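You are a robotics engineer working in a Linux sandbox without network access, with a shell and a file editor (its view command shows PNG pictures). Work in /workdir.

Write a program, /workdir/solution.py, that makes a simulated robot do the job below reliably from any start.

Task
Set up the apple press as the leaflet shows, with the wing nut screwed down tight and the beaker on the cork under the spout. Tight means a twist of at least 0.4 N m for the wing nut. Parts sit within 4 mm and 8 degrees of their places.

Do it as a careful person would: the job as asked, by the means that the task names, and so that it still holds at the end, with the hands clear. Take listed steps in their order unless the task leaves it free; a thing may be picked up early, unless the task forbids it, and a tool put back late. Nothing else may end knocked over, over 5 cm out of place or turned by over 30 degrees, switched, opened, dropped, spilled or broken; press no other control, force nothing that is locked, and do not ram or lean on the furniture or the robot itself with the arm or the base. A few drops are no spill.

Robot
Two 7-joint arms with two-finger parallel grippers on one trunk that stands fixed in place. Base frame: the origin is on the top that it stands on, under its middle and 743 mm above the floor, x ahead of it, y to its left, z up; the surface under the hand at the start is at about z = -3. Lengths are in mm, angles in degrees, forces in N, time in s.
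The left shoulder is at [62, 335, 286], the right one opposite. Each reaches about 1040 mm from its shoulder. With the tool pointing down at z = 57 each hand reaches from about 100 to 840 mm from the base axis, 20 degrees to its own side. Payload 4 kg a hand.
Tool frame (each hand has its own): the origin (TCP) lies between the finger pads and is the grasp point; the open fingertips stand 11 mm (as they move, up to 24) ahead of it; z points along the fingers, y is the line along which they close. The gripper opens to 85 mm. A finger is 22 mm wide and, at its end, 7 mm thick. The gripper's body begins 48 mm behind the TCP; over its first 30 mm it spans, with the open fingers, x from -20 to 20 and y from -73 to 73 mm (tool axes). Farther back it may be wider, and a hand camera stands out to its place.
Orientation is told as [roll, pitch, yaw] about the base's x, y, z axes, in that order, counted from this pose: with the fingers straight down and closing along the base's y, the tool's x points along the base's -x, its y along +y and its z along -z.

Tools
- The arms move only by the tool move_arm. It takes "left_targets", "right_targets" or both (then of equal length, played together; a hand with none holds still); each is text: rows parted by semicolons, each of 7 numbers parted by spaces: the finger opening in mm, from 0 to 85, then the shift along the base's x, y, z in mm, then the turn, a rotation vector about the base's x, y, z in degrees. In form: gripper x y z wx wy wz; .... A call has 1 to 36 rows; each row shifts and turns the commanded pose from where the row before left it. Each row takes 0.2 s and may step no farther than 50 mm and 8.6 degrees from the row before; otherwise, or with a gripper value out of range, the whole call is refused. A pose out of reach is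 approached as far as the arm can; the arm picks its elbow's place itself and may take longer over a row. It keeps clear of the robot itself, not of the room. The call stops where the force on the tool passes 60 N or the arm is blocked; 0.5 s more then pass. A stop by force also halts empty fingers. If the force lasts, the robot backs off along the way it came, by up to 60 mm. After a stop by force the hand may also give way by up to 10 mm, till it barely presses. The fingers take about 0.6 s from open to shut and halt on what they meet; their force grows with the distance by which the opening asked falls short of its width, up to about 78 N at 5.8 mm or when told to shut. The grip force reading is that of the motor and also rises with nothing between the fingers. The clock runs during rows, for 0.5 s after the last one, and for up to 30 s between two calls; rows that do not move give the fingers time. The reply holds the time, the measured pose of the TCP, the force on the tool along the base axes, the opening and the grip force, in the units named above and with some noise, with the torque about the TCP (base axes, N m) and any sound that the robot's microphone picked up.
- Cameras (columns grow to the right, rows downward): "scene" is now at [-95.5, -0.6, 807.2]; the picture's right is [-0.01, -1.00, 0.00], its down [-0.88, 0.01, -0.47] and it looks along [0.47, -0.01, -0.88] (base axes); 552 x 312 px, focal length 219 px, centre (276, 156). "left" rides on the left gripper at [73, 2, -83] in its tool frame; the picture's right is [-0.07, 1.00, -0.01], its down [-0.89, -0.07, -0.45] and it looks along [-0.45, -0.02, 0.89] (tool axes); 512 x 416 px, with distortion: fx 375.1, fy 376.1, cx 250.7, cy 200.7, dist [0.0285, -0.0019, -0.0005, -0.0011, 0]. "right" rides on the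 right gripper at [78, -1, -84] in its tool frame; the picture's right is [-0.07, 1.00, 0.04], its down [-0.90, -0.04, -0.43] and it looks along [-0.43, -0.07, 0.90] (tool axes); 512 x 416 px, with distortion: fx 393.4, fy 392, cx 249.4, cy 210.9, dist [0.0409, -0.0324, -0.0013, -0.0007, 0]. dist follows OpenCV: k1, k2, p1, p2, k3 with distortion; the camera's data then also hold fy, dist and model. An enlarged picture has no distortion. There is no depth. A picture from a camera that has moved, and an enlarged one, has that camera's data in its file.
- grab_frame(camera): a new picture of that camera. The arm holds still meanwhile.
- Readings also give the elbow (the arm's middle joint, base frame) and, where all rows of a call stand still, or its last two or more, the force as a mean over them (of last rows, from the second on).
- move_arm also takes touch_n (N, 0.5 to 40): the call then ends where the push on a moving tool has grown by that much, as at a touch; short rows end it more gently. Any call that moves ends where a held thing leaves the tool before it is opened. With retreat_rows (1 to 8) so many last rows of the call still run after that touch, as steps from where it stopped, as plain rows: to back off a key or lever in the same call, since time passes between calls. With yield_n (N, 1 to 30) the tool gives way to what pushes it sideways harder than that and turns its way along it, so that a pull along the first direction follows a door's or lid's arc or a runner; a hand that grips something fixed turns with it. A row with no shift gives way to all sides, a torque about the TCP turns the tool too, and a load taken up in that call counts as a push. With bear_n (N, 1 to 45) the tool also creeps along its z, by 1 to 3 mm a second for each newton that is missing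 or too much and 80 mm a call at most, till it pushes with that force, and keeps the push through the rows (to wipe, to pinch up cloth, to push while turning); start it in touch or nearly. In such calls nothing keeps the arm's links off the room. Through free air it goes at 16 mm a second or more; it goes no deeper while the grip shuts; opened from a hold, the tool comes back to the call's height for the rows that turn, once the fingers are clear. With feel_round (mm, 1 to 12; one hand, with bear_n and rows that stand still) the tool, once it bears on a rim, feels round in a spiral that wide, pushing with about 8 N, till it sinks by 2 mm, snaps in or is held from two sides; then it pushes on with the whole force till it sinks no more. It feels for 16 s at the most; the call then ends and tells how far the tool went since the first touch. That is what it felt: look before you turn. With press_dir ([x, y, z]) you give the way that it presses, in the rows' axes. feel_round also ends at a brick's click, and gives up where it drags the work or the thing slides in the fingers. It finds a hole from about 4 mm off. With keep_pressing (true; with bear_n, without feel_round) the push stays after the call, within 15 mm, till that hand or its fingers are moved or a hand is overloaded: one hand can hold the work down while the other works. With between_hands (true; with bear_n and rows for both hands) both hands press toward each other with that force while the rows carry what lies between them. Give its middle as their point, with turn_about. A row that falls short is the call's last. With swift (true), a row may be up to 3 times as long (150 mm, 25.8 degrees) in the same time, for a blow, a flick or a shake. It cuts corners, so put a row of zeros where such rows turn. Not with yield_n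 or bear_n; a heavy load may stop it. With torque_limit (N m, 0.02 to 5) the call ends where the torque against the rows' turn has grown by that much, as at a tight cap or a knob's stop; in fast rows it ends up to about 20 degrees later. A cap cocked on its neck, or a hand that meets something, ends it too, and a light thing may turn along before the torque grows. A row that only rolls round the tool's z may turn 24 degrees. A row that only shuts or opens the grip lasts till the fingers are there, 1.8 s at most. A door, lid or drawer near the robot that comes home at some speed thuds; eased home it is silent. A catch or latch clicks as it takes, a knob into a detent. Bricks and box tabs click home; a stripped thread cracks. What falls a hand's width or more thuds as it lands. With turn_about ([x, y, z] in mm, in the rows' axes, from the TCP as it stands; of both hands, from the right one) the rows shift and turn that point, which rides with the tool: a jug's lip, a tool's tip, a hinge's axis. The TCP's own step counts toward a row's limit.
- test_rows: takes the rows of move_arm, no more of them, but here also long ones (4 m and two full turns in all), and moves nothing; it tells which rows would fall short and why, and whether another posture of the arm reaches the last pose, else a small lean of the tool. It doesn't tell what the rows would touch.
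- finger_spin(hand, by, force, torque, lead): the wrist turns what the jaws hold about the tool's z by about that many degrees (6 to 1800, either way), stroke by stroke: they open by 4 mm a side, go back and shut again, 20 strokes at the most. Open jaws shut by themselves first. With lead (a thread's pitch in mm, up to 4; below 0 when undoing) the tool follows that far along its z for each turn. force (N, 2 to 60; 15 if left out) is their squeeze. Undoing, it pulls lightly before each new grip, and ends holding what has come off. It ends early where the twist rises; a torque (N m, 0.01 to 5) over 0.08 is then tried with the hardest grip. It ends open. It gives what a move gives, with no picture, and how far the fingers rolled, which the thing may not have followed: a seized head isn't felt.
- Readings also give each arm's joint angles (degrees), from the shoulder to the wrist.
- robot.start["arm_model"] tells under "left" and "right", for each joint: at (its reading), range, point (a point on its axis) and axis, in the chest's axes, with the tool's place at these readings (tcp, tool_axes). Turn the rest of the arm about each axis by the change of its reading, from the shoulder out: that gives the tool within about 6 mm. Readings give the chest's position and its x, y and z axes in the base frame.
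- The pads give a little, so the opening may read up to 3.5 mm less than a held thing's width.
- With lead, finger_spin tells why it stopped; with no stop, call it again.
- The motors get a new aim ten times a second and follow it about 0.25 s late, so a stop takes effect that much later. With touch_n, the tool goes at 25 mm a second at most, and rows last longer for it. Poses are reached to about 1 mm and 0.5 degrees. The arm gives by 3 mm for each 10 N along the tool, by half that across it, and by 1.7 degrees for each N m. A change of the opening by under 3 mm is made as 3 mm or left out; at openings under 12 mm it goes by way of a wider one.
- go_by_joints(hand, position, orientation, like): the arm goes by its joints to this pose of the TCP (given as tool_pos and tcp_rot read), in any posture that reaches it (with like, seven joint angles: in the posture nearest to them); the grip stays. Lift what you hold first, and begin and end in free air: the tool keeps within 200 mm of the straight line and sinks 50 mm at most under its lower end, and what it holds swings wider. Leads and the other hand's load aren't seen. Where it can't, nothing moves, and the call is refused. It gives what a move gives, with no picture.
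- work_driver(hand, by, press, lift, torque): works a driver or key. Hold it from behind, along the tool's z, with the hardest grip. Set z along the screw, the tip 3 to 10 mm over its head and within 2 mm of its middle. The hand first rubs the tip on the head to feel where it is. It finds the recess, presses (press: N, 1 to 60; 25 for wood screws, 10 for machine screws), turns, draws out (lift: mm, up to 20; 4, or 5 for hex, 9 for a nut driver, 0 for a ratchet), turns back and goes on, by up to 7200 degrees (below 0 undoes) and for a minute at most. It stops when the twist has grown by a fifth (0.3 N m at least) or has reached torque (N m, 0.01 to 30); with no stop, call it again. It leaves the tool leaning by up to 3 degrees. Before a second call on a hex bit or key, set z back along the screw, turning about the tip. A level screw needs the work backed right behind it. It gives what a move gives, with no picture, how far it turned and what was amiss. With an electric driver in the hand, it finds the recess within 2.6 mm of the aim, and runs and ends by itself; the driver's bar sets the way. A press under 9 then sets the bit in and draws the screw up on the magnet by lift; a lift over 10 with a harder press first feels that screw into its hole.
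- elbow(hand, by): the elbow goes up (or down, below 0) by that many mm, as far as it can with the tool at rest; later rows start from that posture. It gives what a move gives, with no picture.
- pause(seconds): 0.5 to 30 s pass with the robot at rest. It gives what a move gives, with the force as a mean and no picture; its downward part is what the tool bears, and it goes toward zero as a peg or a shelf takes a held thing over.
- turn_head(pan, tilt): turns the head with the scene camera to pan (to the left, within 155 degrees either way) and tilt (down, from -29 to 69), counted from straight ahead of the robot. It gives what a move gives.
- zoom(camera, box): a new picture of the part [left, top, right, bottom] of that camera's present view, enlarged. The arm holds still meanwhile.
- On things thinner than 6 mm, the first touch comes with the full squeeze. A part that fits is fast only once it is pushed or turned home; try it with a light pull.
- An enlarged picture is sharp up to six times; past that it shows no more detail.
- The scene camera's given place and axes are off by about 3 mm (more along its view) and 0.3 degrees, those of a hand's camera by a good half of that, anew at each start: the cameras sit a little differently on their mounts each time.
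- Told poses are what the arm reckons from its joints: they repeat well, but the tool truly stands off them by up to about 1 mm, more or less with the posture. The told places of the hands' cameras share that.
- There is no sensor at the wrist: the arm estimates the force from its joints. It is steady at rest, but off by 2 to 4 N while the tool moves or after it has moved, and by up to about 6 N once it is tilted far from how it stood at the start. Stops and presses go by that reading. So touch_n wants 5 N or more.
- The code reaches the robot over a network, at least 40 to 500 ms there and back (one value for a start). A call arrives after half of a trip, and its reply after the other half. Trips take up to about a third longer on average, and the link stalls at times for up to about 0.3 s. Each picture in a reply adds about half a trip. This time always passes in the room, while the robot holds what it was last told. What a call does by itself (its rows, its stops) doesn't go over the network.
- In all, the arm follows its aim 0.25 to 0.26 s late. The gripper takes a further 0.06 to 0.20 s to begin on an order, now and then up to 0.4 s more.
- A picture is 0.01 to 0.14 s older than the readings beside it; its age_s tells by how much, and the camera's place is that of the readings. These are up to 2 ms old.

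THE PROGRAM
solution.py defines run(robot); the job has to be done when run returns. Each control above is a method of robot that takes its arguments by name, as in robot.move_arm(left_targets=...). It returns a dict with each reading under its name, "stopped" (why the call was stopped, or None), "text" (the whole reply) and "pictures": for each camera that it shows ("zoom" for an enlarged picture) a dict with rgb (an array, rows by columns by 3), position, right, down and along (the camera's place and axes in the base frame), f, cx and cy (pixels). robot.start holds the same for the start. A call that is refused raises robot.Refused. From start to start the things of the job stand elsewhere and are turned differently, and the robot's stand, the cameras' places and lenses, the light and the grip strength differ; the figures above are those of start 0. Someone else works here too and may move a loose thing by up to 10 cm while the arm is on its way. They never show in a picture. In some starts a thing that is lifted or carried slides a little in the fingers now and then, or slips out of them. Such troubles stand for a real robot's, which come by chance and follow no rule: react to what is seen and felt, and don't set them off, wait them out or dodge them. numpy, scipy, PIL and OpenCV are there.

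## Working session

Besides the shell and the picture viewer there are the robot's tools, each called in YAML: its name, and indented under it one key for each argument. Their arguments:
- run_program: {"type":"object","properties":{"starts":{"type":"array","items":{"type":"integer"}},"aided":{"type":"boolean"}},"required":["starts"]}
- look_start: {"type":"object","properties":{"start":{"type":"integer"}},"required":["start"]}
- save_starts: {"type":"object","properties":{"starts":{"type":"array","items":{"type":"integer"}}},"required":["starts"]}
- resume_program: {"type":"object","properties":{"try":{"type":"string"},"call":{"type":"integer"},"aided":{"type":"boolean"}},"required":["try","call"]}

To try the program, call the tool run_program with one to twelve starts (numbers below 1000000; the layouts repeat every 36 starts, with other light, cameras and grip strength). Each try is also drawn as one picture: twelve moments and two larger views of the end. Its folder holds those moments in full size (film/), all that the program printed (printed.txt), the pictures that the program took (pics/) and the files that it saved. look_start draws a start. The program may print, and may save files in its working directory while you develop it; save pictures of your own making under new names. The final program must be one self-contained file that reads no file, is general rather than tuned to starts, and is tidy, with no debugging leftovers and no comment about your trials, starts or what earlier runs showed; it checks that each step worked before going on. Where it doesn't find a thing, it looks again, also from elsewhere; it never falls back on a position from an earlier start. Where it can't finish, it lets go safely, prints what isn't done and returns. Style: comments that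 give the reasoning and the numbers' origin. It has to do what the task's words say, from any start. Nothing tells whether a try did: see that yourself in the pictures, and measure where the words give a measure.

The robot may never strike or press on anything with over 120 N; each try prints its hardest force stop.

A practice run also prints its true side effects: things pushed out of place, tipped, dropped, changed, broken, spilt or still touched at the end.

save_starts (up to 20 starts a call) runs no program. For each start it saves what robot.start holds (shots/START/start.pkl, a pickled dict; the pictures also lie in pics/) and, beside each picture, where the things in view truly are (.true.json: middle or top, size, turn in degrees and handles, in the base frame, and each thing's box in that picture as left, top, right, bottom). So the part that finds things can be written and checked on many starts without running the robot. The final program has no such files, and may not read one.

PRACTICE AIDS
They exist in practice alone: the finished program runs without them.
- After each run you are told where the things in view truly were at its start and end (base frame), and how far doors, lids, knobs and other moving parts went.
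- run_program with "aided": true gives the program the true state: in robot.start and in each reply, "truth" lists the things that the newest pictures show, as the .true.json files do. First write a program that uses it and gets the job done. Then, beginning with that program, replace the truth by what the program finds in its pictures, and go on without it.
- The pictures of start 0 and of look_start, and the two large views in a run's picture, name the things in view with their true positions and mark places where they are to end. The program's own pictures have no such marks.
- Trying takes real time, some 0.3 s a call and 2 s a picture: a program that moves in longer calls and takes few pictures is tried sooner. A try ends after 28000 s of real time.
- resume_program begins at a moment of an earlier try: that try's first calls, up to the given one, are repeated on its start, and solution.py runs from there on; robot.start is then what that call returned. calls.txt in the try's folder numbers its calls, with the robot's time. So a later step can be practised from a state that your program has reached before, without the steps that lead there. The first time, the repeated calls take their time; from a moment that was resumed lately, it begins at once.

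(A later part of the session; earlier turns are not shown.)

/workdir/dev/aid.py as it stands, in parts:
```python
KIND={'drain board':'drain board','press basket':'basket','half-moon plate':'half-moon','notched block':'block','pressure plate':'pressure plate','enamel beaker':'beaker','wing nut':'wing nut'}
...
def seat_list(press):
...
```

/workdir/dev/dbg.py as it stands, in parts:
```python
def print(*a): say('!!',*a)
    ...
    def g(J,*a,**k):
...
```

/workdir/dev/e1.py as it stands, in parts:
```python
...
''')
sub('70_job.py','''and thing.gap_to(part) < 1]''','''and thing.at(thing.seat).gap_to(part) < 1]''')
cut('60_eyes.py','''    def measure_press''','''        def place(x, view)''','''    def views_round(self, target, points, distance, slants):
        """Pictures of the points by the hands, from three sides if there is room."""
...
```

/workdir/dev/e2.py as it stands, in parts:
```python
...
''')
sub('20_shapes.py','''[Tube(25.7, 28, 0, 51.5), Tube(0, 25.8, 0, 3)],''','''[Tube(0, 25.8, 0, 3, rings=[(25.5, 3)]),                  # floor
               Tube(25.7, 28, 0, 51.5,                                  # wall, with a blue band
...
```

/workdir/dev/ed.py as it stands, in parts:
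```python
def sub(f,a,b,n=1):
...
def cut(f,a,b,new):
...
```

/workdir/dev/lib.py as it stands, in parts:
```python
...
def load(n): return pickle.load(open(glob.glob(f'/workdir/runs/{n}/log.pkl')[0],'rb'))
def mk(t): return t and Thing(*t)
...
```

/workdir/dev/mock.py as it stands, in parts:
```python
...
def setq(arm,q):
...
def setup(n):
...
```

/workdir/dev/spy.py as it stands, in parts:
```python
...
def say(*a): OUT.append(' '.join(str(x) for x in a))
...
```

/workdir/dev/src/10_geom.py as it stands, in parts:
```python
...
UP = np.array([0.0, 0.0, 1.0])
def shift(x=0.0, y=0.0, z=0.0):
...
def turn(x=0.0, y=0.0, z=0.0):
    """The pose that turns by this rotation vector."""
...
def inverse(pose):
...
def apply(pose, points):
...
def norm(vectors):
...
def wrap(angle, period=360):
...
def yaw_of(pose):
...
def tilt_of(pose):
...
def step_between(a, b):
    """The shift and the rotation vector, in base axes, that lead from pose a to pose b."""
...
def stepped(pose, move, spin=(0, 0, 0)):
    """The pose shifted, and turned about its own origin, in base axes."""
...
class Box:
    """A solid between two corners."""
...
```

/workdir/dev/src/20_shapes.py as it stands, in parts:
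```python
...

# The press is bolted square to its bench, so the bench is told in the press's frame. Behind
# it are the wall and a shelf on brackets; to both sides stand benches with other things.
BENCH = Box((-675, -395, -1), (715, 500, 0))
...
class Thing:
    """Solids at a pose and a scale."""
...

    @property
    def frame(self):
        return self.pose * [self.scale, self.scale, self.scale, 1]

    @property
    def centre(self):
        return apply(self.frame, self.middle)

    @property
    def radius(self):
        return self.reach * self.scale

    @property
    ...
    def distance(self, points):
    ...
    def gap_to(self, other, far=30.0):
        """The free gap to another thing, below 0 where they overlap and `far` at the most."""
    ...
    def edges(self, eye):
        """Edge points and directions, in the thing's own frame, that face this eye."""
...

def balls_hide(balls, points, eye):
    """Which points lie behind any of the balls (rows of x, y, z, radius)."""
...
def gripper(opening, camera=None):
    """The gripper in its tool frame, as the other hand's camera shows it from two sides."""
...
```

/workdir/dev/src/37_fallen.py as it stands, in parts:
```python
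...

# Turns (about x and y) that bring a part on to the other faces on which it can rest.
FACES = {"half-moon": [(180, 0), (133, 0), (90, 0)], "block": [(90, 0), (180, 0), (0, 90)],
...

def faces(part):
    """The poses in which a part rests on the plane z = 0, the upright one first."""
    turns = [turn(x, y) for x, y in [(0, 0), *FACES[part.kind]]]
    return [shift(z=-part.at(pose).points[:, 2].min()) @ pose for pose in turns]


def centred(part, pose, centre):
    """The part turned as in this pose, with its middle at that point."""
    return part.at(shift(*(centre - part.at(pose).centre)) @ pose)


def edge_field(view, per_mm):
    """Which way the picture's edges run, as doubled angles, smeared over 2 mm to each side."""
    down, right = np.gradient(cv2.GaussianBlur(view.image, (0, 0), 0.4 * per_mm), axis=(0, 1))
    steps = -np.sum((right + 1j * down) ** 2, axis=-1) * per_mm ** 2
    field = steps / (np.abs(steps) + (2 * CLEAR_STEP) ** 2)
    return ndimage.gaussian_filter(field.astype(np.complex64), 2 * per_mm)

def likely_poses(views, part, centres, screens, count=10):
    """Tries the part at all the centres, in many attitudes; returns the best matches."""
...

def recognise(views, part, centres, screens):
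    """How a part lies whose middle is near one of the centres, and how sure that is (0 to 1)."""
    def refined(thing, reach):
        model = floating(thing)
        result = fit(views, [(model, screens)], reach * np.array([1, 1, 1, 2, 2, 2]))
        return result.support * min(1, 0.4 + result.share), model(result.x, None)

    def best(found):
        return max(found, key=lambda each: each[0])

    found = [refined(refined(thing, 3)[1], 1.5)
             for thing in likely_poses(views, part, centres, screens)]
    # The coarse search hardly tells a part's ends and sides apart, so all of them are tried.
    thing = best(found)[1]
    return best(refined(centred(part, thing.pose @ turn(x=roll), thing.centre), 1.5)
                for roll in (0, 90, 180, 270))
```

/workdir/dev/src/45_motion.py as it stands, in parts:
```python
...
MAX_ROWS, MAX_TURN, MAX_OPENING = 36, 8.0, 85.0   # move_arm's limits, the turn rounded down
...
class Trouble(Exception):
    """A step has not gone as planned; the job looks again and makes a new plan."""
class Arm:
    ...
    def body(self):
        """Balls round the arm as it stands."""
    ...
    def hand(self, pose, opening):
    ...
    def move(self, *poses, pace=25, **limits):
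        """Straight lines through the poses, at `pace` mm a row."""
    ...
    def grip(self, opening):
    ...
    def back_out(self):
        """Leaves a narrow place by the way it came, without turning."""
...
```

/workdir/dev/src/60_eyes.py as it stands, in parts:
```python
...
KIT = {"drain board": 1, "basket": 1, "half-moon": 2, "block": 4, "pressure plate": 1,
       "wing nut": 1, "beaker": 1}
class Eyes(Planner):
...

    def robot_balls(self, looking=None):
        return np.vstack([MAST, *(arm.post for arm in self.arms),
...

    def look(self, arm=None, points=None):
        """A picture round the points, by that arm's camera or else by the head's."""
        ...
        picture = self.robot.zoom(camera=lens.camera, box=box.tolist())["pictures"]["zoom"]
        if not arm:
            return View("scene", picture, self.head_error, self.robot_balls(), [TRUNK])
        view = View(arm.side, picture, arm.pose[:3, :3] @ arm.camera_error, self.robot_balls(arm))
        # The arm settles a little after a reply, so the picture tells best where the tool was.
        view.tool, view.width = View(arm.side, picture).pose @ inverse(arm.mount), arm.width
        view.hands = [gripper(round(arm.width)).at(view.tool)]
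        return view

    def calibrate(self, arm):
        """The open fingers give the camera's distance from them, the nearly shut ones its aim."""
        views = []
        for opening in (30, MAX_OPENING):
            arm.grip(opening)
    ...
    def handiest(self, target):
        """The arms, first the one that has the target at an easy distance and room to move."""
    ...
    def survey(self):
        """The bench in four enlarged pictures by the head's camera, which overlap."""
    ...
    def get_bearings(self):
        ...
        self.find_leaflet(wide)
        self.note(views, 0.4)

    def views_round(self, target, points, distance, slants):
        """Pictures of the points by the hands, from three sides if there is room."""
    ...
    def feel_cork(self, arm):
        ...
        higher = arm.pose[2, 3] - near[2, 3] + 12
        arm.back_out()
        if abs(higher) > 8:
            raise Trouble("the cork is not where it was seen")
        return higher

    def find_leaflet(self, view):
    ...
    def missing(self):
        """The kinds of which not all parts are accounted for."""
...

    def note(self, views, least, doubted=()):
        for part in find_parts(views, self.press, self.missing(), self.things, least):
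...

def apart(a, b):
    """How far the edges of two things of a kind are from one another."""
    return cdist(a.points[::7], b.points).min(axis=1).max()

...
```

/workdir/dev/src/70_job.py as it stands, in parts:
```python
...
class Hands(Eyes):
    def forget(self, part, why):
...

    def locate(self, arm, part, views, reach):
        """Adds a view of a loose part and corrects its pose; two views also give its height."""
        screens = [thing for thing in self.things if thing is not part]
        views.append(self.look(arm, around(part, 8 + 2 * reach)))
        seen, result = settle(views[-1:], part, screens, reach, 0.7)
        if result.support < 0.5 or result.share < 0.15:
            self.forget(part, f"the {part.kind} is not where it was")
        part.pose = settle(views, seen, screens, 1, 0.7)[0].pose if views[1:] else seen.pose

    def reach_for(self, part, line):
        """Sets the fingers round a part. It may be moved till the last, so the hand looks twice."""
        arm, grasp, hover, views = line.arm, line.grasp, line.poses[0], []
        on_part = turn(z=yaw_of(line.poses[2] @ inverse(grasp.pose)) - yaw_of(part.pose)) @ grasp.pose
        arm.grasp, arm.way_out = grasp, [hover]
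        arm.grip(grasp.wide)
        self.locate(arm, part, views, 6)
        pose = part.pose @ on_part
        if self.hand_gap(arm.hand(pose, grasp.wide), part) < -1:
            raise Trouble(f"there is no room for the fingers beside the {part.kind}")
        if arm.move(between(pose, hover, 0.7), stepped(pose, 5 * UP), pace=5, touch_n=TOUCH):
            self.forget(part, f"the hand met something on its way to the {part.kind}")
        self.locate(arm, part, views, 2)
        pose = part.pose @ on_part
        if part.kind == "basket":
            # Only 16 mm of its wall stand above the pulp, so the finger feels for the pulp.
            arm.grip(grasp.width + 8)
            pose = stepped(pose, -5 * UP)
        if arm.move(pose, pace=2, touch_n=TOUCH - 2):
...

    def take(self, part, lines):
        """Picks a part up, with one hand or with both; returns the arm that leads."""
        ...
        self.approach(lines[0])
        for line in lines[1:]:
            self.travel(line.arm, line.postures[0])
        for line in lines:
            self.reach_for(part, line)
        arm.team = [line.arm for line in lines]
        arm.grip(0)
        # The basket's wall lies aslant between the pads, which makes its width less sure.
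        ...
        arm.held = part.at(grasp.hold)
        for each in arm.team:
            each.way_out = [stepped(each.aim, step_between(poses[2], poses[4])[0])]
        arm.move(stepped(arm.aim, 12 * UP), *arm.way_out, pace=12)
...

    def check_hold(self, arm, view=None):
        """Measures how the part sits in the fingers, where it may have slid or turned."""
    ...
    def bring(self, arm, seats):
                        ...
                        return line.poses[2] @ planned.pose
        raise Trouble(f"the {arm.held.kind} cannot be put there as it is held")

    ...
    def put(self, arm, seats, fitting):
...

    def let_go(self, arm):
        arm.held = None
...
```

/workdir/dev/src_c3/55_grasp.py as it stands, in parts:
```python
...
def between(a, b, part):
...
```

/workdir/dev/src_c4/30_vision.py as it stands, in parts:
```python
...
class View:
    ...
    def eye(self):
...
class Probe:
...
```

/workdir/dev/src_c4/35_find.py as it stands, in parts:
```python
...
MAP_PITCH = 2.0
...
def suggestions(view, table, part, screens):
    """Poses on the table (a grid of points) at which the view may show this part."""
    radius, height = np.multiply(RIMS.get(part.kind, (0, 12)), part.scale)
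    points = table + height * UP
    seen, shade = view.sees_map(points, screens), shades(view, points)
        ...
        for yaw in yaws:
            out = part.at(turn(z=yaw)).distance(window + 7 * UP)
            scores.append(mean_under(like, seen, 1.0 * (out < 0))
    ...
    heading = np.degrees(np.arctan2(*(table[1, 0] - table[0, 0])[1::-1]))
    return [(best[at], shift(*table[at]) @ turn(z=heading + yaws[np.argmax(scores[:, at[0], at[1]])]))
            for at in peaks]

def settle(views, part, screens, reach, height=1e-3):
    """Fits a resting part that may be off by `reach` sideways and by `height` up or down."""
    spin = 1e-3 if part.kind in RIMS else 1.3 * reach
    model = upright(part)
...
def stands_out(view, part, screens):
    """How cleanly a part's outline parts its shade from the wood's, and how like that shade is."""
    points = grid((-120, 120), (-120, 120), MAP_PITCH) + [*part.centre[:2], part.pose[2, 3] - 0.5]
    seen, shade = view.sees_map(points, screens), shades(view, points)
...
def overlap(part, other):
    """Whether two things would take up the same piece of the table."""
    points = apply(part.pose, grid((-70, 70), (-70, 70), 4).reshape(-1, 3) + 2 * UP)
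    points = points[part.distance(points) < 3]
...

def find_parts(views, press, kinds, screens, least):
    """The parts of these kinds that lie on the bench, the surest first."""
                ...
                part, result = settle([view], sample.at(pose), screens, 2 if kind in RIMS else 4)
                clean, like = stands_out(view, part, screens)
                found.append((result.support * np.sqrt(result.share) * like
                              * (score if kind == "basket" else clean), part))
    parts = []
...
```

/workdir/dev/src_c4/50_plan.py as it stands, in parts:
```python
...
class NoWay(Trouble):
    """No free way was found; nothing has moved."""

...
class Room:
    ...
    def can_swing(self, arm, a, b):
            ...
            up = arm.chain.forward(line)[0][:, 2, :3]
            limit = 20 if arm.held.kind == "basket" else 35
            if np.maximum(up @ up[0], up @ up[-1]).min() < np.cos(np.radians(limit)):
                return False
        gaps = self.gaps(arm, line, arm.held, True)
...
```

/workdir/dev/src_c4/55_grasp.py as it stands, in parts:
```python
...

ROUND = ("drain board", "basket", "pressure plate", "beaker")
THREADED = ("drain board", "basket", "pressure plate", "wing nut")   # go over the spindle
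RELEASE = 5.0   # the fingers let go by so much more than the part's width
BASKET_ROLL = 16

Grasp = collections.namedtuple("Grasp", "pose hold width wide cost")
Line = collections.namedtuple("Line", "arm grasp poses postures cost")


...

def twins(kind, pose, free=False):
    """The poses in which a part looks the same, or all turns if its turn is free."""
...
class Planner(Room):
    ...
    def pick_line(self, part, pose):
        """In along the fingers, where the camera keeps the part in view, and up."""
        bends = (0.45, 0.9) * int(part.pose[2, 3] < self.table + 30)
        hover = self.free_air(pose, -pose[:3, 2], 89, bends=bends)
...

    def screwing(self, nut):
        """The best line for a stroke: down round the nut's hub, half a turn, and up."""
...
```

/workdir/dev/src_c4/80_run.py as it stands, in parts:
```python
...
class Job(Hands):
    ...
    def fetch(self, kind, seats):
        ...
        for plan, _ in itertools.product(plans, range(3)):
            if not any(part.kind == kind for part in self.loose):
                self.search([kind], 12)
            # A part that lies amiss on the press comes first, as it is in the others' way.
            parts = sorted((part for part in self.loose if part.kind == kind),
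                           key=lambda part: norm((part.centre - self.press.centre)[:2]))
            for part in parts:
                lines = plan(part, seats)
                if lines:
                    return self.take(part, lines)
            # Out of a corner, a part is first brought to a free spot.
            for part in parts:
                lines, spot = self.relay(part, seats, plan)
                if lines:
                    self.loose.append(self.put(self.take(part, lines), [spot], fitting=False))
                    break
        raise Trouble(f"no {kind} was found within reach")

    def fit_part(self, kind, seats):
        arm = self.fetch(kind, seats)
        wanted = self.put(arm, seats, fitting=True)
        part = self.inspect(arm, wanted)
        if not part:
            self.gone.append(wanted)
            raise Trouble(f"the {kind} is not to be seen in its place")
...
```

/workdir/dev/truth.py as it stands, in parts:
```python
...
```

```bash
cd /workdir/dev; export OMP_NUM_THREADS=1 OPENBLAS_NUM_THREADS=1; cat > e3.py <<'E'
from ed import *
# shapes
sub('20_shapes.py','''    @property
    def balls(self):''','''    @property
    def foot(self):
        """The point under its middle, as low as its lowest edge."""
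        return np.r_[self.centre[:2], self.points[:, 2].min()]

    @property
    def has_heading(self):
        """Whether a turn about the vertical would show."""
        return self.kind not in ROUND or abs(self.pose[2, 2]) < 0.9

    @property
    def balls(self):''')
sub('20_shapes.py','''
# The press is bolted square''','''ROUND = ("drain board", "basket", "pressure plate", "beaker")
THREADED = ("drain board", "basket", "pressure plate", "wing nut")   # go over the spindle
# Turns (about x and y) that lay a part on the other faces on which it can rest.
OVER, SIDE, END = (180, 0), (90, 0), (0, -90)
FACES = {"half-moon": [OVER, SIDE, (133, 0)], "block": [SIDE, OVER, END],
         "pressure plate": [OVER], "wing nut": [SIDE, OVER], "beaker": [END, OVER]}

# The press is bolted square''')
sub('20_shapes.py','''def balls_hide(''','''def faces(part):
    """The poses in which a part rests over the origin, the upright one first."""
    turns = [turn(x, y) for x, y in [(0, 0), *FACES.get(part.kind, ())]]
    return [shift(*-part.at(pose).foot) @ pose for pose in turns]


def apart(a, b):
    """How far the edges of two things of a kind are from one another."""
    return cdist(a.points[::7], b.points).min(axis=1).max()


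def around(thing, margin):
    """Points that enclose a thing with a margin."""
    return (thing.points[::5, None] + margin * np.vstack([np.eye(3), -np.eye(3)])).reshape(-1, 3)


def balls_hide(''')
cut('60_eyes.py','''

def apart(a, b)''',None,'')
cut('55_grasp.py','ROUND = (','RELEASE =','')
cut('37_fallen.py','# Turns (about x and y)','def centred','\n')
cut('37_fallen.py','def recognise',None,'''def recognise(views, part, centres, screens):
    """How sure it is (0 to 1) that the part's middle is near one of the centres, and its pose."""
    def refined(thing, reach):
        model = floating(thing)
        result = fit(views, [(model, screens)], reach * np.array([1, 1, 1, 2, 2, 2]))
        return result, model(result.x, None)

    def explained(found):
        # Of two poses that fit, the true one is that which accounts for more edges.
        return (found[0].support - 0.4) * sum(probe.count for probe in found[0].probes)

    _, thing = max((refined(refined(thing, 3)[1], 1.5)
                    for thing in likely_poses(views, part, centres, screens)), key=explained)
    # The coarse search hardly tells a part's ends and sides apart, so all of them are tried.
    result, thing = max((refined(centred(part, thing.pose @ turn(x=roll), thing.centre), 1.5)
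                         for roll in (0, 90, 180, 270)), key=explained)
    in_sight = sum(probe.share for probe in result.probes)
    return result.support * min(1, np.sqrt(in_sight / 1.2)), thing
''')
# finder
sub('35_find.py','''    radius, height = np.multiply(RIMS.get(part.kind, (0, 12)), part.scale)
''','''    radius, height = ((0, part.centre[2]) if part.has_heading
                      else np.multiply(RIMS[part.kind], part.scale))
''')
sub('35_find.py','''part.at(turn(z=yaw)).distance(window + 7 * UP)''','''np.min([part.at(turn(z=yaw) @ part.pose).distance(window + share * height * UP)
                          for share in (0.6, 1, 1.4)], axis=0)''')
sub('35_find.py','''    return [(best[at], shift(*table[at]) @ turn(z=heading + yaws[np.argmax(scores[:, at[0], at[1]])]))
            for at in peaks]''','''    yaws = heading + np.array(yaws)[scores.argmax(axis=0)]
    return [(best[at], shift(*table[at]) @ turn(z=yaws[at]) @ part.pose) for at in peaks]''')
sub('35_find.py','''    spin = 1e-3 if part.kind in RIMS else 1.3 * reach''','''    spin = 1.3 * reach if part.has_heading else 1e-3''')
sub('35_find.py','''+ [*part.centre[:2], part.pose[2, 3] - 0.5]''','''+ part.foot - 0.5 * UP''')
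sub('35_find.py','''    points = apply(part.pose, grid((-70, 70), (-70, 70), 4).reshape(-1, 3) + 2 * UP)''','''    points = grid((-70, 70), (-70, 70), 4).reshape(-1, 3) + part.foot + 2 * UP''')
cut('35_find.py','def find_parts','''                clean, like =''','''def find_parts(views, press, samples, screens, least):
    """The parts that lie on the bench as these samples lie over the origin, the surest first."""
    found, bench = [], bench_map(press, MAP_PITCH)
    for view in views:
        seen = view.sees_map(bench, screens)
        if seen.sum() < 2000:
            continue
        table = bench[ndimage.find_objects(ndimage.maximum_filter(seen, 41).astype(int))[0]]
        for sample in samples:
            for score, pose in suggestions(view, table, sample, screens):
                part, result = settle([view], sample.at(pose), screens, 2 + 2 * sample.has_heading)
''')
sub('35_find.py','''(score if kind == "basket" else clean)''','''(score if part.kind == "basket" else clean)''')
# eyes
cut('60_eyes.py','''    def robot_balls''','''    def look''','')
cut('60_eyes.py','''        if not arm:
            return View("scene"''','''    def calibrate''','''        if not arm:
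            balls = np.vstack([self.posts, *(each.body for each in self.arms)])
            return View("scene", picture, self.head_error, balls, [TRUNK])
        balls = np.vstack([self.posts, *(each.body[:LINKS] for each in self.arms)])
        view = View(arm.side, picture, arm.pose[:3, :3] @ arm.camera_error, balls)
        # The arm settles a little after a reply, so the picture tells best where the tool was.
        view.tool, view.width = View(arm.side, picture).pose @ inverse(arm.mount), arm.width
        other = self.other(arm)
        view.hands = [gripper(round(arm.width)).at(view.tool), other.hand(other.pose, other.width)]
        return view

''')
sub('60_eyes.py','self.note(views, 0.4)','self.note(views, KIT, 0.4, [])')
cut('60_eyes.py','''    def note(''',None,'''    def last_seen(self, kinds):
        return [part.centre for part in self.gone if part.kind in kinds]

    def examine(self, kind, target, reach):
        """Looks from several sides for a part within reach of the target, or straight below it."""
        part, things = Thing(kind, np.eye(4), self.press.scale), self.things
        plane = grid((-reach, reach + 1), (-reach, reach + 1), 4).reshape(-1, 3)
        heights = np.arange(self.table - 2, max(target[2], self.table) + 50, 4)
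        centres = plane[norm(plane) <= reach, None] + [[*target[:2], z] for z in heights]
        # Its middle is in the open, and not much higher than what it lies on or against.
        clear = np.min([centres[..., 2] - self.table,
                        *(thing.distance(centres) for thing in things)], axis=0)
        above = heights - np.maximum.accumulate(np.where(clear < 3, heights, -np.inf), axis=1)
        centres = centres[(clear > 6) & (above < 48)]
        if not len(centres):
            return
        points = (centres[:, None] + Box((-45, -45, -10), (45, 45, 10)).corners).reshape(-1, 3)
        views = self.views_round(centres.mean(axis=0), points, 250 + reach, (25, 40))
        # A part looks much the same all over a cell of 80 mm.
        cells = np.round((centres - centres.mean(axis=0)) / 80)
        groups = [centres[(cells == cell).all(axis=1)] for cell in np.unique(cells, axis=0)]
        found = [recognise(views, part, group, things) for group in groups if views]
        sure, part = max(found, key=lambda each: each[0], default=(0, None))
        if sure > 0.58:
            self.loose.append(part)

    def note(self, views, kinds, least, examined):
        """Adds the missing parts that the views show. One that was lost may lie on any face."""
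        samples = [Thing(kind, np.eye(4), self.press.scale)
                   for kind in self.missing() if kind in kinds]
        samples = [sample.at(face) for sample in samples
                   for face in faces(sample)[:None if self.last_seen([sample.kind]) else 1]]
        for part in find_parts(views, self.press, samples, self.things, least):
            if part.kind not in self.missing():
                continue
            if not self.last_seen([part.kind]):
                self.loose.append(part)
            elif all(norm(part.foot - place) > 15 for place in examined):
                examined.append(part.foot)
                self.examine(part.kind, part.foot, 28)

    def search(self, kinds, rounds):
        """Looks for missing parts with the head, and with a hand where least has been seen."""
        points = bench_map(self.press, 40, 60).reshape(-1, 3) + 10 * UP
        free = np.min([thing.distance(points) for thing in self.things], axis=0) > 15
        last, examined = self.last_seen(kinds)[-1:], []
        chance = free * sum(np.exp(-(norm((points - place)[:, :2]) / reach) ** 2) / reach
                            for place, reach in zip([self.press.centre, *last], (400, 130)))
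        # On or against other things, a part shows only on a close look.
        close_looks = dict(zip((2, 6), [*last, self.press.centre + 100 * UP] * len(last)))
        for k in range(rounds):
            if k in close_looks:
                for kind in set(kinds) & set(self.missing()):
                    self.examine(kind, close_looks[k], 120)
            if not set(kinds) & set(self.missing()):
                return
            views = [] if k % 3 else self.survey()
            if k:
                near = cdist(points, points) < 110
                best = np.argmax(chance * (near @ chance))
                for arm in self.handiest(points[best]):
                    if self.face(arm, points[best], 420, (12, 30), range(0, 360, 30)):
                        views.append(self.look(arm))
                        break
                chance[near[best]] *= 0.4
            for view in views:
                chance[view.sees(points, self.things)] *= 0.3 if view.camera != "scene" else 0.7
            # A doubtful find is worth a closer look once nothing better turns up.
            self.note(views, kinds, max(0.4 - 0.1 * len(last) - 0.02 * k, 0.22), examined)
''')
# plan
sub('50_plan.py','''            limit = 20 if arm.held.kind == "basket" else 35
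            if np.maximum(up @ up[0], up @ up[-1]).min() < np.cos(np.radians(limit)):
''','''            to_first, to_last = np.degrees(np.arccos(np.clip(up[[0, -1]] @ up.T, -1, 1)))
            if (to_first + to_last - to_last[0]).max() > (35 if arm.held.kind == "basket" else 65):
''')
# grasp
sub('55_grasp.py','''def twins(''','''def back_grasps(part):
    """Grasps for a part that has fallen on another face; they leave room for a proper one."""
    s, found = part.scale, []
    # As it lies on that face: the middle and the width of what is pinched, then x and z.
    rows = {"half-moon": {OVER: (0, 52, 13, 13 * s), SIDE: (7, 9.6, 24, 40 * s)},
            "block": {SIDE: (0, 20, 48 * s, 6), OVER: (0, 20, 46 * s, 5), END: (0, 20, 11, 64 * s)},
            "pressure plate": {OVER: (0, 78, 9, 12 * s)},
            "wing nut": {SIDE: (-2.4, 18.3, 48 * s, 7 * s), OVER: (0, 8.8, 48 * s, 6)},
            "beaker": {OVER: (0, 56, 9, 36 * s), END: (0, 56, 26 * s, 20 * s)}}
    for face, (y, width, x, z) in rows.get(part.kind, {}).items():
        lying = faces(part)[1 + FACES[part.kind].index(face)]
        for spare, lean, end in itertools.product((22, 10), (0, -20, 20, -40), (1, -1)):
            pose = inverse(lying) @ pinch(x, y * s, z, lean, width * s, end)
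            found.append(Grasp(pose, inverse(pose), width * s, min(width * s + spare, MAX_OPENING),
                               abs(lean) / 30 + 3 * (spare < 20)))
    return sorted(found, key=lambda grasp: grasp.cost)


def twins(''')
sub('55_grasp.py','int(part.pose[2, 3] < self.table + 30)','int(part.foot[2] < self.table + 30)')
sub('55_grasp.py','''    def screwing(''','''    def showing(self, giver, held, tool):
        """Random poses in which to hold a part out to the other hand, which comes as `tool`.

        Both hands point down as far as they can, and toward each other; there is bare bench
        below, in case the part falls.
        """
        across = np.sign(self.other(giver).chain.foot[1]) * np.array([0, 0.5, 0])
        turns = Rotation.random(1500, self.random)
        merit = turns.apply(UP) @ (across - UP) - turns.apply(tool[:3, 2]) @ (across + UP)
        spots = bench_map(self.press, 20, 120).reshape(-1, 3)
        spots = spots[(norm(spots - [450, 0, 0]) < 300) & (self.press.distance(spots) > 70)]
        return [centred(held, turn(*spin) @ held.pose,
                        self.random.choice(spots) + self.random.uniform(150, 450) * UP).pose
                @ inverse(held.pose)
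                for spin in turns.as_rotvec(degrees=True)[np.argsort(-merit)[:80]]]

    def meeting(self, giver, part, hold, seats):
        """Lines on which one hand holds a part out, and the other takes it fit for a seat."""
        taker, held, offers = self.other(giver), part.at(hold.hold), []
        for grasp, pose in itertools.product(grasps(part), twins(part.kind, held.pose)):
            gap = min(taker.hand(pose @ grasp.pose @ shift(z=-a), grasp.wide).gap_to(
                      giver.hand(shift(z=-b), hold.width + RELEASE))
                      for a, b in ((0, 0), (40, 0), (0, 40)))
            if gap > 4:
                offers.append((grasp.cost / 2 + 30 / gap + self.setbacks * self.random.random(),
                               grasp, pose @ grasp.pose))
        for _, grasp, tool in sorted(offers, key=lambda offer: offer[0])[:8]:
            if not self.placing(taker, part.at(grasp.hold), grasp, seats):
                continue
            poses, back = self.showing(giver, held, tool), shift(z=-100)
            gives = [[pose, pose, pose @ back] for pose in poses]
            takes = [[pose @ tool @ back, pose @ tool, pose @ tool] for pose in poses]
            pairs = [(Line(giver, hold, gives[a.index], a.postures, a.cost),
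                      Line(taker, grasp, takes[b.index], b.postures, b.cost))
                     for a, b in itertools.product(self.courses(giver, gives, first=held),
                                                   self.courses(taker, takes))
                     if a.index == b.index]
            for lines in sorted(pairs, key=lambda pair: sum(
                    line.cost + line.poses[1][2, 3] / 300
                    + 0.004 * norm(line.postures[0] - line.arm.posture) for line in pair)):
                a, b = (line.arm.balls(line.postures).reshape(3, -1, 4) for line in lines)
                if min(ball_gaps(a[:, :LINKS], b).min(), ball_gaps(b[:, :LINKS], a).min()) > 40:
                    return lines
        return None

    def passing(self, part, seats):
        """For a part on another face: a line to pick it up, and the two of a meeting."""
        picks = []
        for hold, arm in itertools.product(back_grasps(part), self.arms):
            if len(picks) < 6:
                picks += filter(None, [self.picking(arm, part, hold)])
        picks.sort(key=lambda pick: pick.cost + pick.grasp.cost
                   + self.setbacks * self.random.random())
        for places, pick in itertools.product((seats, self.free_spots()), picks):
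            lines = self.meeting(pick.arm, part, pick.grasp, places)
            if lines:
                return pick, *lines
        return None

    def screwing(''')
# hands
cut('70_job.py','''    def locate(''','''        if part.kind == "basket":
            # Only 16''','''    def locate(self, arm, part, views, reach):
        """Adds a view of a loose part and corrects its pose; two views also give its height."""
        screens = [thing for thing in self.things if thing is not part]
        height = 2 if self.other(arm).held else 0.7
        views.append(self.look(arm, around(part, 8 + 2 * reach)))
        seen, result = settle(views[-1:], part, screens, reach, height)
        if result.support < 0.5 or result.share < 0.15:
            self.forget(part, f"the {part.kind} is not where it was")
        part.pose = settle(views, seen, screens, 1, height)[0].pose if views[1:] else seen.pose

    def reach_for(self, part, line):
        """Sets the fingers round a part. It may be moved till the last, so the hand looks twice."""
        arm, grasp, hover, views = line.arm, line.grasp, line.poses[0], []
        on_part = min((twin @ grasp.pose for twin in twins(part.kind, np.eye(4))),
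                      key=lambda each: norm(step_between(part.pose @ each, hover)[1]))
        arm.grasp, arm.way_out = grasp, [hover]
        arm.grip(grasp.wide)
        self.locate(arm, part, views, 6)
        pose = part.pose @ on_part
        if self.hand_gap(arm.hand(pose, grasp.wide), part) < -1:
            raise Trouble(f"there is no room for the fingers beside the {part.kind}")
        near = pose @ shift(z=-8) if self.other(arm).held else stepped(pose, 5 * UP)
        if arm.move(between(pose, hover, 0.7), near, pace=5, touch_n=TOUCH):
            self.forget(part, f"the hand met something on its way to the {part.kind}")
        self.locate(arm, part, views, 2)
        pose = part.pose @ on_part
''')
cut('70_job.py','''    def take(''','''        for each in arm.team:
            each.way_out = [stepped''','''    def seize(self, part, lines):
        """Closes one hand, or both, on a part."""
        arm, grasp = lines[0][:2]
        for line in lines:
            self.travel(line.arm, line.postures[0])
        for line in lines:
            self.reach_for(part, line)
        arm.team = [line.arm for line in lines]
        arm.grip(0)
        # The basket's wall lies aslant between the pads, which makes its width less sure.
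        slack = 6 if part.kind == "basket" else 3
        if any(abs(each.width - grasp.width) > slack for each in arm.team):
            arm.grip(grasp.wide)
            self.forget(part, f"the fingers missed the {part.kind}")
        arm.held = part.at(grasp.hold)

    def take(self, part, lines):
        """Picks a part up, with one hand or with both; returns the arm that leads."""
        arm, _, poses = lines[0][:3]
        self.approach(lines[0])
        self.seize(part, lines)
        self.loose.remove(part)
''')
sub('70_job.py','''        for line in lines:
            self.travel(line.arm, line.postures[0])
        for line in lines:
            self.reach_for''','''        for line in lines:
            self.reach_for''')
sub('70_job.py','''        self.seize(part, lines)
        self.loose.remove''','''        for line in lines[1:]:
            self.travel(line.arm, line.postures[0])
        self.seize(part, lines)
        self.loose.remove''')
sub('70_job.py','''    def check_hold(''','''    def turn_over(self, part, pick, giving, taking):
        """Picks up a part from another face and passes it on; returns the arm that has it then."""
        giver, taker = self.take(part, [pick]), taking.arm
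        self.approach(giving)
        self.travel(taker, taking.postures[0])
        self.check_hold(giver)
        self.seize(giver.held.at(giver.pose @ giver.held.pose), [taking])
        taker.way_out = []
        self.let_go(giver)
        return taker

    def check_hold(''')
sub('70_job.py','''    def let_go(''','''    def set_down(self, arm):
        """Puts the held part on a free spot, upright if the hold allows it, and returns it."""
        for face, spot in itertools.product(faces(arm.held), self.free_spots(8)):
            pitch = 45 if arm.held.at(face).has_heading else 360
            seats = [spot @ turn(z=yaw) @ face for yaw in range(0, 360, pitch)]
            if self.placing(arm, arm.held, arm.grasp, seats, slack=2):
                with contextlib.suppress(NoWay):
                    return self.put(arm, seats, fitting=False)
        raise Trouble(f"there is no place to put the {arm.held.kind} down")

    def let_go(''')
sub('70_job.py','raise Trouble(f"the {arm.held.kind} cannot be put there','raise NoWay(f"the {arm.held.kind} cannot be put there')
sub('50_plan.py','"""No free way was found; nothing has moved."""','"""No free way was found; the arms are in free air."""')
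# job
cut('80_run.py','''            if not any(part.kind == kind for part in self.loose):''','''            # A part that lies amiss''','''            self.search([kind], 12)
''')
cut('80_run.py','''            for part in parts:
                lines = plan(part, seats)''','''        raise Trouble(f"no {kind}''','''            for part in parts:
                lines = plan(part, seats)
                if lines:
                    return self.take(part, lines)
            for part in parts:
                lines = self.passing(part, seats) if tilt_of(part.pose) > 45 else None
                if lines:
                    arm = self.turn_over(part, *lines)
                    if self.placing(arm, arm.held, arm.grasp, seats):
                        return arm
                    self.loose.append(self.set_down(arm))
                    break
                # Out of a corner, a part is first brought to a free spot.
                lines, spot = self.relay(part, seats, plan)
                if lines:
                    self.loose.append(self.put(self.take(part, lines), [spot], fitting=False))
                    break
''')
sub('80_run.py','''            arm.back_out()
            if arm.held:
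                self.loose.append(self.put(arm, self.free_spots(), fitting=False))
''','''            arm.back_out()
        for arm in self.arms:
            if arm.held:   # it may not lie as it is thought to, so it is looked for anew
                self.gone.append(self.set_down(arm))
''')
E
python3 e3.py; cat mock.py; sed -n 1,30p t9.py
```

```text
from lib import *
class Mock:
    def __init__(s,st): s.start=st
def setq(arm,q):
    P=arm.chain.forward(q)[0][0]; r=arm.readings; h=arm.side
    r[h+'_joint angles']=q; r[h+'_tool_pos']=P[:3,3]; r[h+'_tcp_rot']=Rotation.from_matrix((P@DOWN)[:3,:3]).as_euler('xyz',degrees=True); arm.aim=P
N=[0,0]
def swing(arm,q): N[0]+=1; N[1]+=np.abs(q-arm.posture).max(); setq(arm,q)
Arm.swing=swing
def setup(n):
    st=shot(n); T=truth(n); s,table=scale_table(T); rd=dict(st); arms=[Arm(Mock(st),rd,h) for h in ('left','right')]
    P,s,lf=pickle.load(open('presses.pkl','rb'))[n]; press=Thing('press',P,s)
    if n==31: lf=pickle.load(open('presses.pkl','rb'))[1003][2]
    R=Planner(arms); R.press=press; R.leaflet=Thing('leaflet',lf[0],lf[1],[EASEL]); R.loose=[from_truth(t,s,table) for t in T if t['name'] in KIND]
    return R,arms,press,s
from mock import *
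for n in map(int,sys.argv[1:]):
    t0=time.time(); R,arms,press,s=setup(n); SL=seat_list(press)
    R.loose=[p for p in R.loose if p.kind!='drain board']; R.fitted=[Thing('drain board',SL[0][1][0],s)]
    p=[p for p in R.loose if p.kind=='basket']
    if not p: print(n,'nobasket'); continue
    p=p[0]; L=R.pair(p,SL[1][1][0]); t=time.time()-t0; msg=''
    if L:
        try: R.approach(L[0]); R.travel(L[1].arm,L[1].postures[0])
        except Trouble as e: msg=str(e)
    print(n,p.centre[:2].astype(int),press.pose[:2,3].astype(int),L and ['%.1f/%.1f'%(l.grasp.cost,l.cost) for l in L],msg,'%.0fs'%t,flush=True)
```

```bash
cd /workdir/dev; export OMP_NUM_THREADS=1 OPENBLAS_NUM_THREADS=1; cat > t14.py <<'E'
from mock import *
CASES=[('block',1),('block',2),('block',3),('half-moon',1),('half-moon',2),('half-moon',3),('pressure plate',1),('wing nut',1),('wing nut',2),('beaker',1),('beaker',2)]
if os.environ.get('C'): CASES=[CASES[int(k)] for k in os.environ['C'].split()]
def one(n,kind,f):
    R,arms,press,s=setup(n); SL=seat_list(press); rg=np.random.default_rng(n*100+f)
    for k,seats in SL:
        if k==kind: break
        for se in seats:
            c=[p for p in R.loose if p.kind==k]
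            if c: R.loose.remove(c[0])
            R.fitted.append(Thing(k,se,s))
    c=[p for p in R.loose if p.kind==kind]
    if not c: return '-'
    p=c[rg.integers(len(c))]; R.loose.remove(p); base=p.foot
    for _ in range(50):
        q=p.at(shift(*(base+[*rg.normal(0,35,2),0]))@turn(z=rg.uniform(0,360))@faces(p)[f])
        if min(q.gap_to(t) for t in R.things)>1: break
    R.loose.append(q); t0=time.time(); msg=''
    try:
        L=R.choose(q,seats)
        if L:
            pick=L[0]; R.approach(pick); setq(pick.arm,pick.postures[-1]); arm=pick.arm; g=pick.grasp; arm.held=q.at(g.hold); msg='direct'
        else:
            L=R.passing(q,seats)
            if not L: return 'NONE(%d picks)%.0fs'%(sum(bool(R.picking(a,q,h)) for h in back_grasps(q) for a in arms),time.time()-t0)
            pick,gv,tk=L; msg='a'; R.approach(pick); setq(pick.arm,pick.postures[-1]); pick.arm.held=q.at(pick.grasp.hold)
            msg='b'; R.approach(gv); msg='c'; R.travel(tk.arm,tk.postures[0]); setq(tk.arm,tk.postures[-1]); setq(gv.arm,gv.postures[-1]); gv.arm.held=None
            gap=tk.arm.hand(tk.poses[1],tk.grasp.wide).gap_to(gv.arm.hand(gv.poses[1],gv.grasp.width))
            arm=tk.arm; g=tk.grasp; arm.held=q.at(g.hold); msg='g%.0f,c%.0f,z%.0f'%(gap,gv.cost+tk.cost,gv.poses[1][2,3])
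        l=R.placing(arm,arm.held,g,seats,0.004)
        if not l: msg+=',spot'
        else: R.approach(l)
    except NoWay as e: msg+=' NOWAY'
    return msg+' %.0fs'%(time.time()-t0)
if __name__=='__main__':
  for n in map(int,sys.argv[1:]): print(n,' | '.join('%s%d %s'%(k[:2],f,one(n,k,f)) for k,f in CASES),flush=True)
E
timeout 500 python3 t14.py 0 2 > a0.txt 2>&1 & timeout 500 python3 t14.py 1 3 > a1.txt 2>&1; wait; cat a0.txt a1.txt
```

```text
0 bl1 g27,c0,z400 1s | bl2 g30,c0,z312 2s | bl3 g30,c0,z187 2s | ha1 g19,c0,z425 2s | ha2 g19,c0,z227 2s | ha3 g19,c0,z245 2s | pr1 g25,c1,z367 4s | wi1 g18,c0,z193 2s | wi2 g19,c0,z251 2s | be1 g9,c0,z227 6s | be2 g29,c1,z234 7s
2 bl1 g27,c1,z203 2s | bl2 g30,c0,z333 2s | bl3 g30,c0,z233 3s | ha1 g12,c0,z374 2s | ha2 g19,c0,z181 2s | ha3 g19,c0,z356 1s | pr1 g25,c1,z264 5s | wi1 g19,c0,z248 2s | wi2 g19,c0,z427 2s | be1 g9,c1,z226 5s | be2 g29,c0,z380 4s
1 bl1 b NOWAY 9s | bl2 g30,c0,z261 2s | bl3 direct 1s | ha1 g19,c0,z333 2s | ha2 g13,c1,z192 2s | ha3 g18,c0,z243 2s | pr1 g24,c0,z398 4s | wi1 NONE(0 picks)1s | wi2 g16,c1,z258 2s | be1 direct 3s | be2 g30,c0,z272 5s
3 bl1 g28,c0,z253 2s | bl2 g30,c1,z243 2s | bl3 direct 1s | ha1 g19,c1,z254 2s | ha2 g20,c0,z235 2s | ha3 g20,c0,z173 2s | pr1 g27,c0,z270 5s | wi1 g25,c0,z346 2s | wi2 g24,c0,z231 2s | be1 direct 1s | be2 g30,c0,z216 5s
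```

```bash
cd /workdir/dev; python3 - <<'E'
import glob,re,numpy as np,collections
np.set_printoptions(suppress=True,precision=1,linewidth=170)
D=collections.defaultdict(list); S=collections.defaultdict(list)
for f in glob.glob('../runs/02[89]_*/say.txt'):
    for l in open(f):
        if l.startswith('@'): k=l.split('====')[1].strip()
        if l.startswith('>short'): sh=float(l.split()[1])
        if l.startswith('>inspect'):
            x=np.array(re.search(r'x \[(.*?)\]',l)[1].split(),float); sup=float(re.search(r'sup (\S+)',l)[1]); D[k].append([*x,sup,sh])
            if k=='block' and (abs(x[2])>1.2 or np.abs(x[3:]).max()>1.8 or sh>1): print(f[8:20],l[:130],sh)
for k,v in D.items(): v=np.array(v); print(k,len(v),'min',v.min(0),'max',v.max(0))
E
```

```text
029_start109 >inspect x [ 0.1 -0.5 -0.5 -1.5 -0.1  0. ] sup 0.91 sh 1.00 err [ 0.7  2.2 -3.6] yaw -0 tilt 180/2 | seat err [ 0.6  2.8 -3.1] yaw 2.5
029_start123 >inspect x [-0.3 -0.7  0.4 -0.3  0.   0. ] sup 0.93 sh 1.00 err [-0.8 -0.4  0.8] yaw 0 tilt 0/0 | seat err [-0.4  0.3  0.4] yaw 0  1.3
028_start0/s >inspect x [ 0.1 -0.4  0.   0.2 -0.   0.1] sup 0.92 sh 1.00 err [ 0.1  0.6 -0.3] yaw -0 tilt 0/0 | seat err [-0.   1.1 -0.3] yaw - 2.1
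029_start115 >inspect x [ 0.  -0.9  0.1  0.5 -0.1  0.3] sup 0.88 sh 1.00 err [-0.1  1.6 -3.8] yaw 0 tilt 180/1 | seat err [-0.1  2.5 -3.9] yaw  1.3
028_start6/s >inspect x [-1.4  0.   0.8 -0.   0.1  0.3] sup 0.91 sh 1.00 err [1.1 0.2 0. ] yaw -0 tilt 0/0 | seat err [ 2.5  0.1 -0.8] yaw -0 t 2.1
029_start108 >inspect x [-2.  -0.2  0.5 -0.   0.   0.3] sup 0.91 sh 1.00 err [-0.  -0.1 -2.3] yaw -0 tilt 0/0 | seat err [ 2.   0.  -2.7] yaw - 1.4
029_start108 >inspect x [ 0.1 -0.2  0.9 -0.4 -0.   0.4] sup 0.95 sh 1.00 err [-0.3  0.  -1.7] yaw -0 tilt 0/0 | seat err [-0.5  0.3 -2.6] yaw - 2.2
drain board 16 min [-0.6 -1.2 -0.6 -0.5 -0.2 -0.   0.8 -0.8] max [ 1.2  1.1  1.4  0.2  0.4 -0.   0.9  1.2]
basket 16 min [-1.4 -1.8 -1.3 -0.4 -0.6  0.   0.6  0.3] max [2.2 1.8 0.5 0.7 0.6 0.  0.8 5.3]
half-moon 32 min [-2.5 -2.1 -1.3 -1.2 -0.7 -0.7  0.8 -1.5] max [3.1 2.8 1.  1.4 1.4 0.9 0.9 3.6]
block 57 min [-2.1 -1.7 -1.2 -1.5 -0.4 -0.6  0.9 -1.7] max [2.8 2.  0.9 0.5 0.2 0.7 1.  2.5]
pressure plate 13 min [-0.5 -1.5 -0.3 -0.3 -0.3 -0.   0.8 -0.3] max [ 0.8  0.4  1.5  0.5  1.6 -0.   1.   5.5]
wing nut 13 min [-0.5 -0.6 -0.8 -0.7 -0.3 -3.1  0.9 -3.4] max [ 1.8  1.  -0.   0.2  0.3  0.3  0.9 -0.3]
beaker 12 min [-1.1 -1.7  0.4 -0.3 -0.3 -0.   0.9  0.2] max [ 1.2  0.6  2.4  0.5  0.5 -0.   0.9  3. ]
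```

```bash
cd /workdir/dev; cat > fin.py <<'E'
# true end errors in aided runs
from lib import *
def errors(L):
    P=[p for p in L['pics'] if p['truth']][-1]; press=mk(P['press']); s=press.scale
    T=[t for t in P['truth'] if t['name'] in KIND]
    nut=[t for t in T if t['name']=='wing nut']; pose=press.pose.copy()
    if nut and norm(np.array(nut[0]['centre'][:2])-pose[:2,3])<5: pose[:2,3]=nut[0]['centre'][:2]
    d=[t for t in T if t['name']=='drain board']
    if d: pose[2,3]=d[0]['foot_top_z'][0]-82*s
    out=[]
    for t in T:
        k=KIND[t['name']]; c=apply(inverse(pose),t['centre'])
        seats=[Thing(k,shift(*np.multiply((x,y,220 if k=='wing nut' else z),s))@turn(z=a),s) for kk,pl in LEAFLET if kk==k for x,y,z,a in pl]
        se=min(seats,key=lambda q:norm(q.centre-c)); e=c-se.centre; yaw=wrap(t['yaw']-yaw_of(pose)-yaw_of(se.pose),180) if k in('block','half-moon') else 0
        bad=norm(e)>3 or abs(yaw)>4 or t['tilt']>3
        out.append('%s%.1f'%(k[:2],norm(e))+('!%s y%.0f t%d'%(e.round(1),yaw,t['tilt']) if bad else ''))
    return 'axis%s '%(press.pose-pose)[:3,3].round(1)+' '.join(out)
if __name__=='__main__':
  for d in sorted(glob.glob('/workdir/runs/%s_*'%sys.argv[1])): print(d.split('_')[1],errors(pickle.load(open(d+'/log.pkl','rb')))[:230])
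E
python3 fin.py 028; python3 fin.py 029 | grep -v -E 'start1(18|19|39)'
```

```text
start0 axis[ 0.4 -0.3  0.6] dr0.6 ba0.3 ha1.5 ha0.9 bl2.1 bl1.4 bl0.5 bl1.4 pr1.0 be1.4 wi0.6
start4 axis[0.1 0.2 1.1] dr1.0 ba1.4 ha2.1 bl2.8 bl1.5 bl0.5 bl1.0 pr1.4 be1.7 wi0.9
start5 axis[ 0.1 -0.2 -0.1] dr1.0 ba1.4 ha1.4 ha1.3 bl1.4 bl1.2 bl1.6 bl1.1 pr1.1 be3.3![2.5 1.6 1.4] y0 t0 wi0.8
start6 axis[ 0.2 -0.1 -1.4] dr1.2 ba2.2 ha2.1 ha2.1 bl0.4 bl1.3 bl2.0 bl2.4 pr0.7 be1.9 wi0.4
start108 axis[-0.9 -0.6 -1.7] dr0.6 ba1.5 ha1.5 ha0.7 bl1.9 bl0.5 bl0.4 bl1.3 pr0.1 be2.1 wi0.6
start109 axis[-0.3  0.5  0.3] dr1.4 ba2.3 ha3.2![-2.7  1.7 -0. ] y-1 t0 ha2.6 bl2.4 bl5.9![-4.7 -1.2  3.4] y-7 t179 bl4.2![-2.1  3.7  0.1] y-2 t0 bl0.7 pr2.4![-1.1  0.9  1.9] y0 t4 be297.1![287.  -76.  -11.1] y0 t91 wi3.1![ 0.  -0.   3.1] 
start110 axis[0.2 1.  0.3] dr1.2 ba2.3 ha2.1 ha1.1 bl0.2 bl2.2 bl2.2 bl1.0 pr1.1 be1.9 wi0.7
start111 axis[-0.2 -0.9  0.5] dr1.4 ba1.6 ha1.9 ha0.8 bl0.7 bl0.7 bl1.7 bl1.0 pr1.5 be2.1 wi0.3
start115 axis[-0.2 -0.   0.1] dr1.2 ba2.3 ha2.0 ha1.4 bl8.0![-6.  -4.4  3. ] y-12 t179 bl1.6 bl1.1![ 0.4 -1.   0. ] y-4 t0 bl1.9![-0.9  1.6 -0.6] y-4 t0 pr2.0![-1.   0.1  1.8] y0 t4 be0.7 wi3.1![0.  0.  3.1] y0 t0
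start120 axis[-0.6  0.2 -0.6] dr1.0 ba2.8 ha2.4 ha1.9 bl1.1 bl1.0 bl1.1 bl2.5 pr1.1 be0.8 wi0.4
start123 axis[-0.9  0.4  0. ] dr1.4 ba2.0 ha2.2 ha2.4 bl0.4 bl1.1 bl0.5 bl1.6 pr0.8 be1.4 wi0.3
start142 axis[-0.6 -0.2  0.2] dr1.2 ba1.5 ha2.9 ha0.8 bl0.9 bl1.0 bl0.7 bl1.5 pr0.3 be1.5 wi0.1
start143 axis[-0.  -0.1  0.7] dr1.1 ba1.5 ha1.7 ha2.0 bl1.5 bl1.1 bl1.5 bl1.4 pr1.2 be1.9 wi0.6
```

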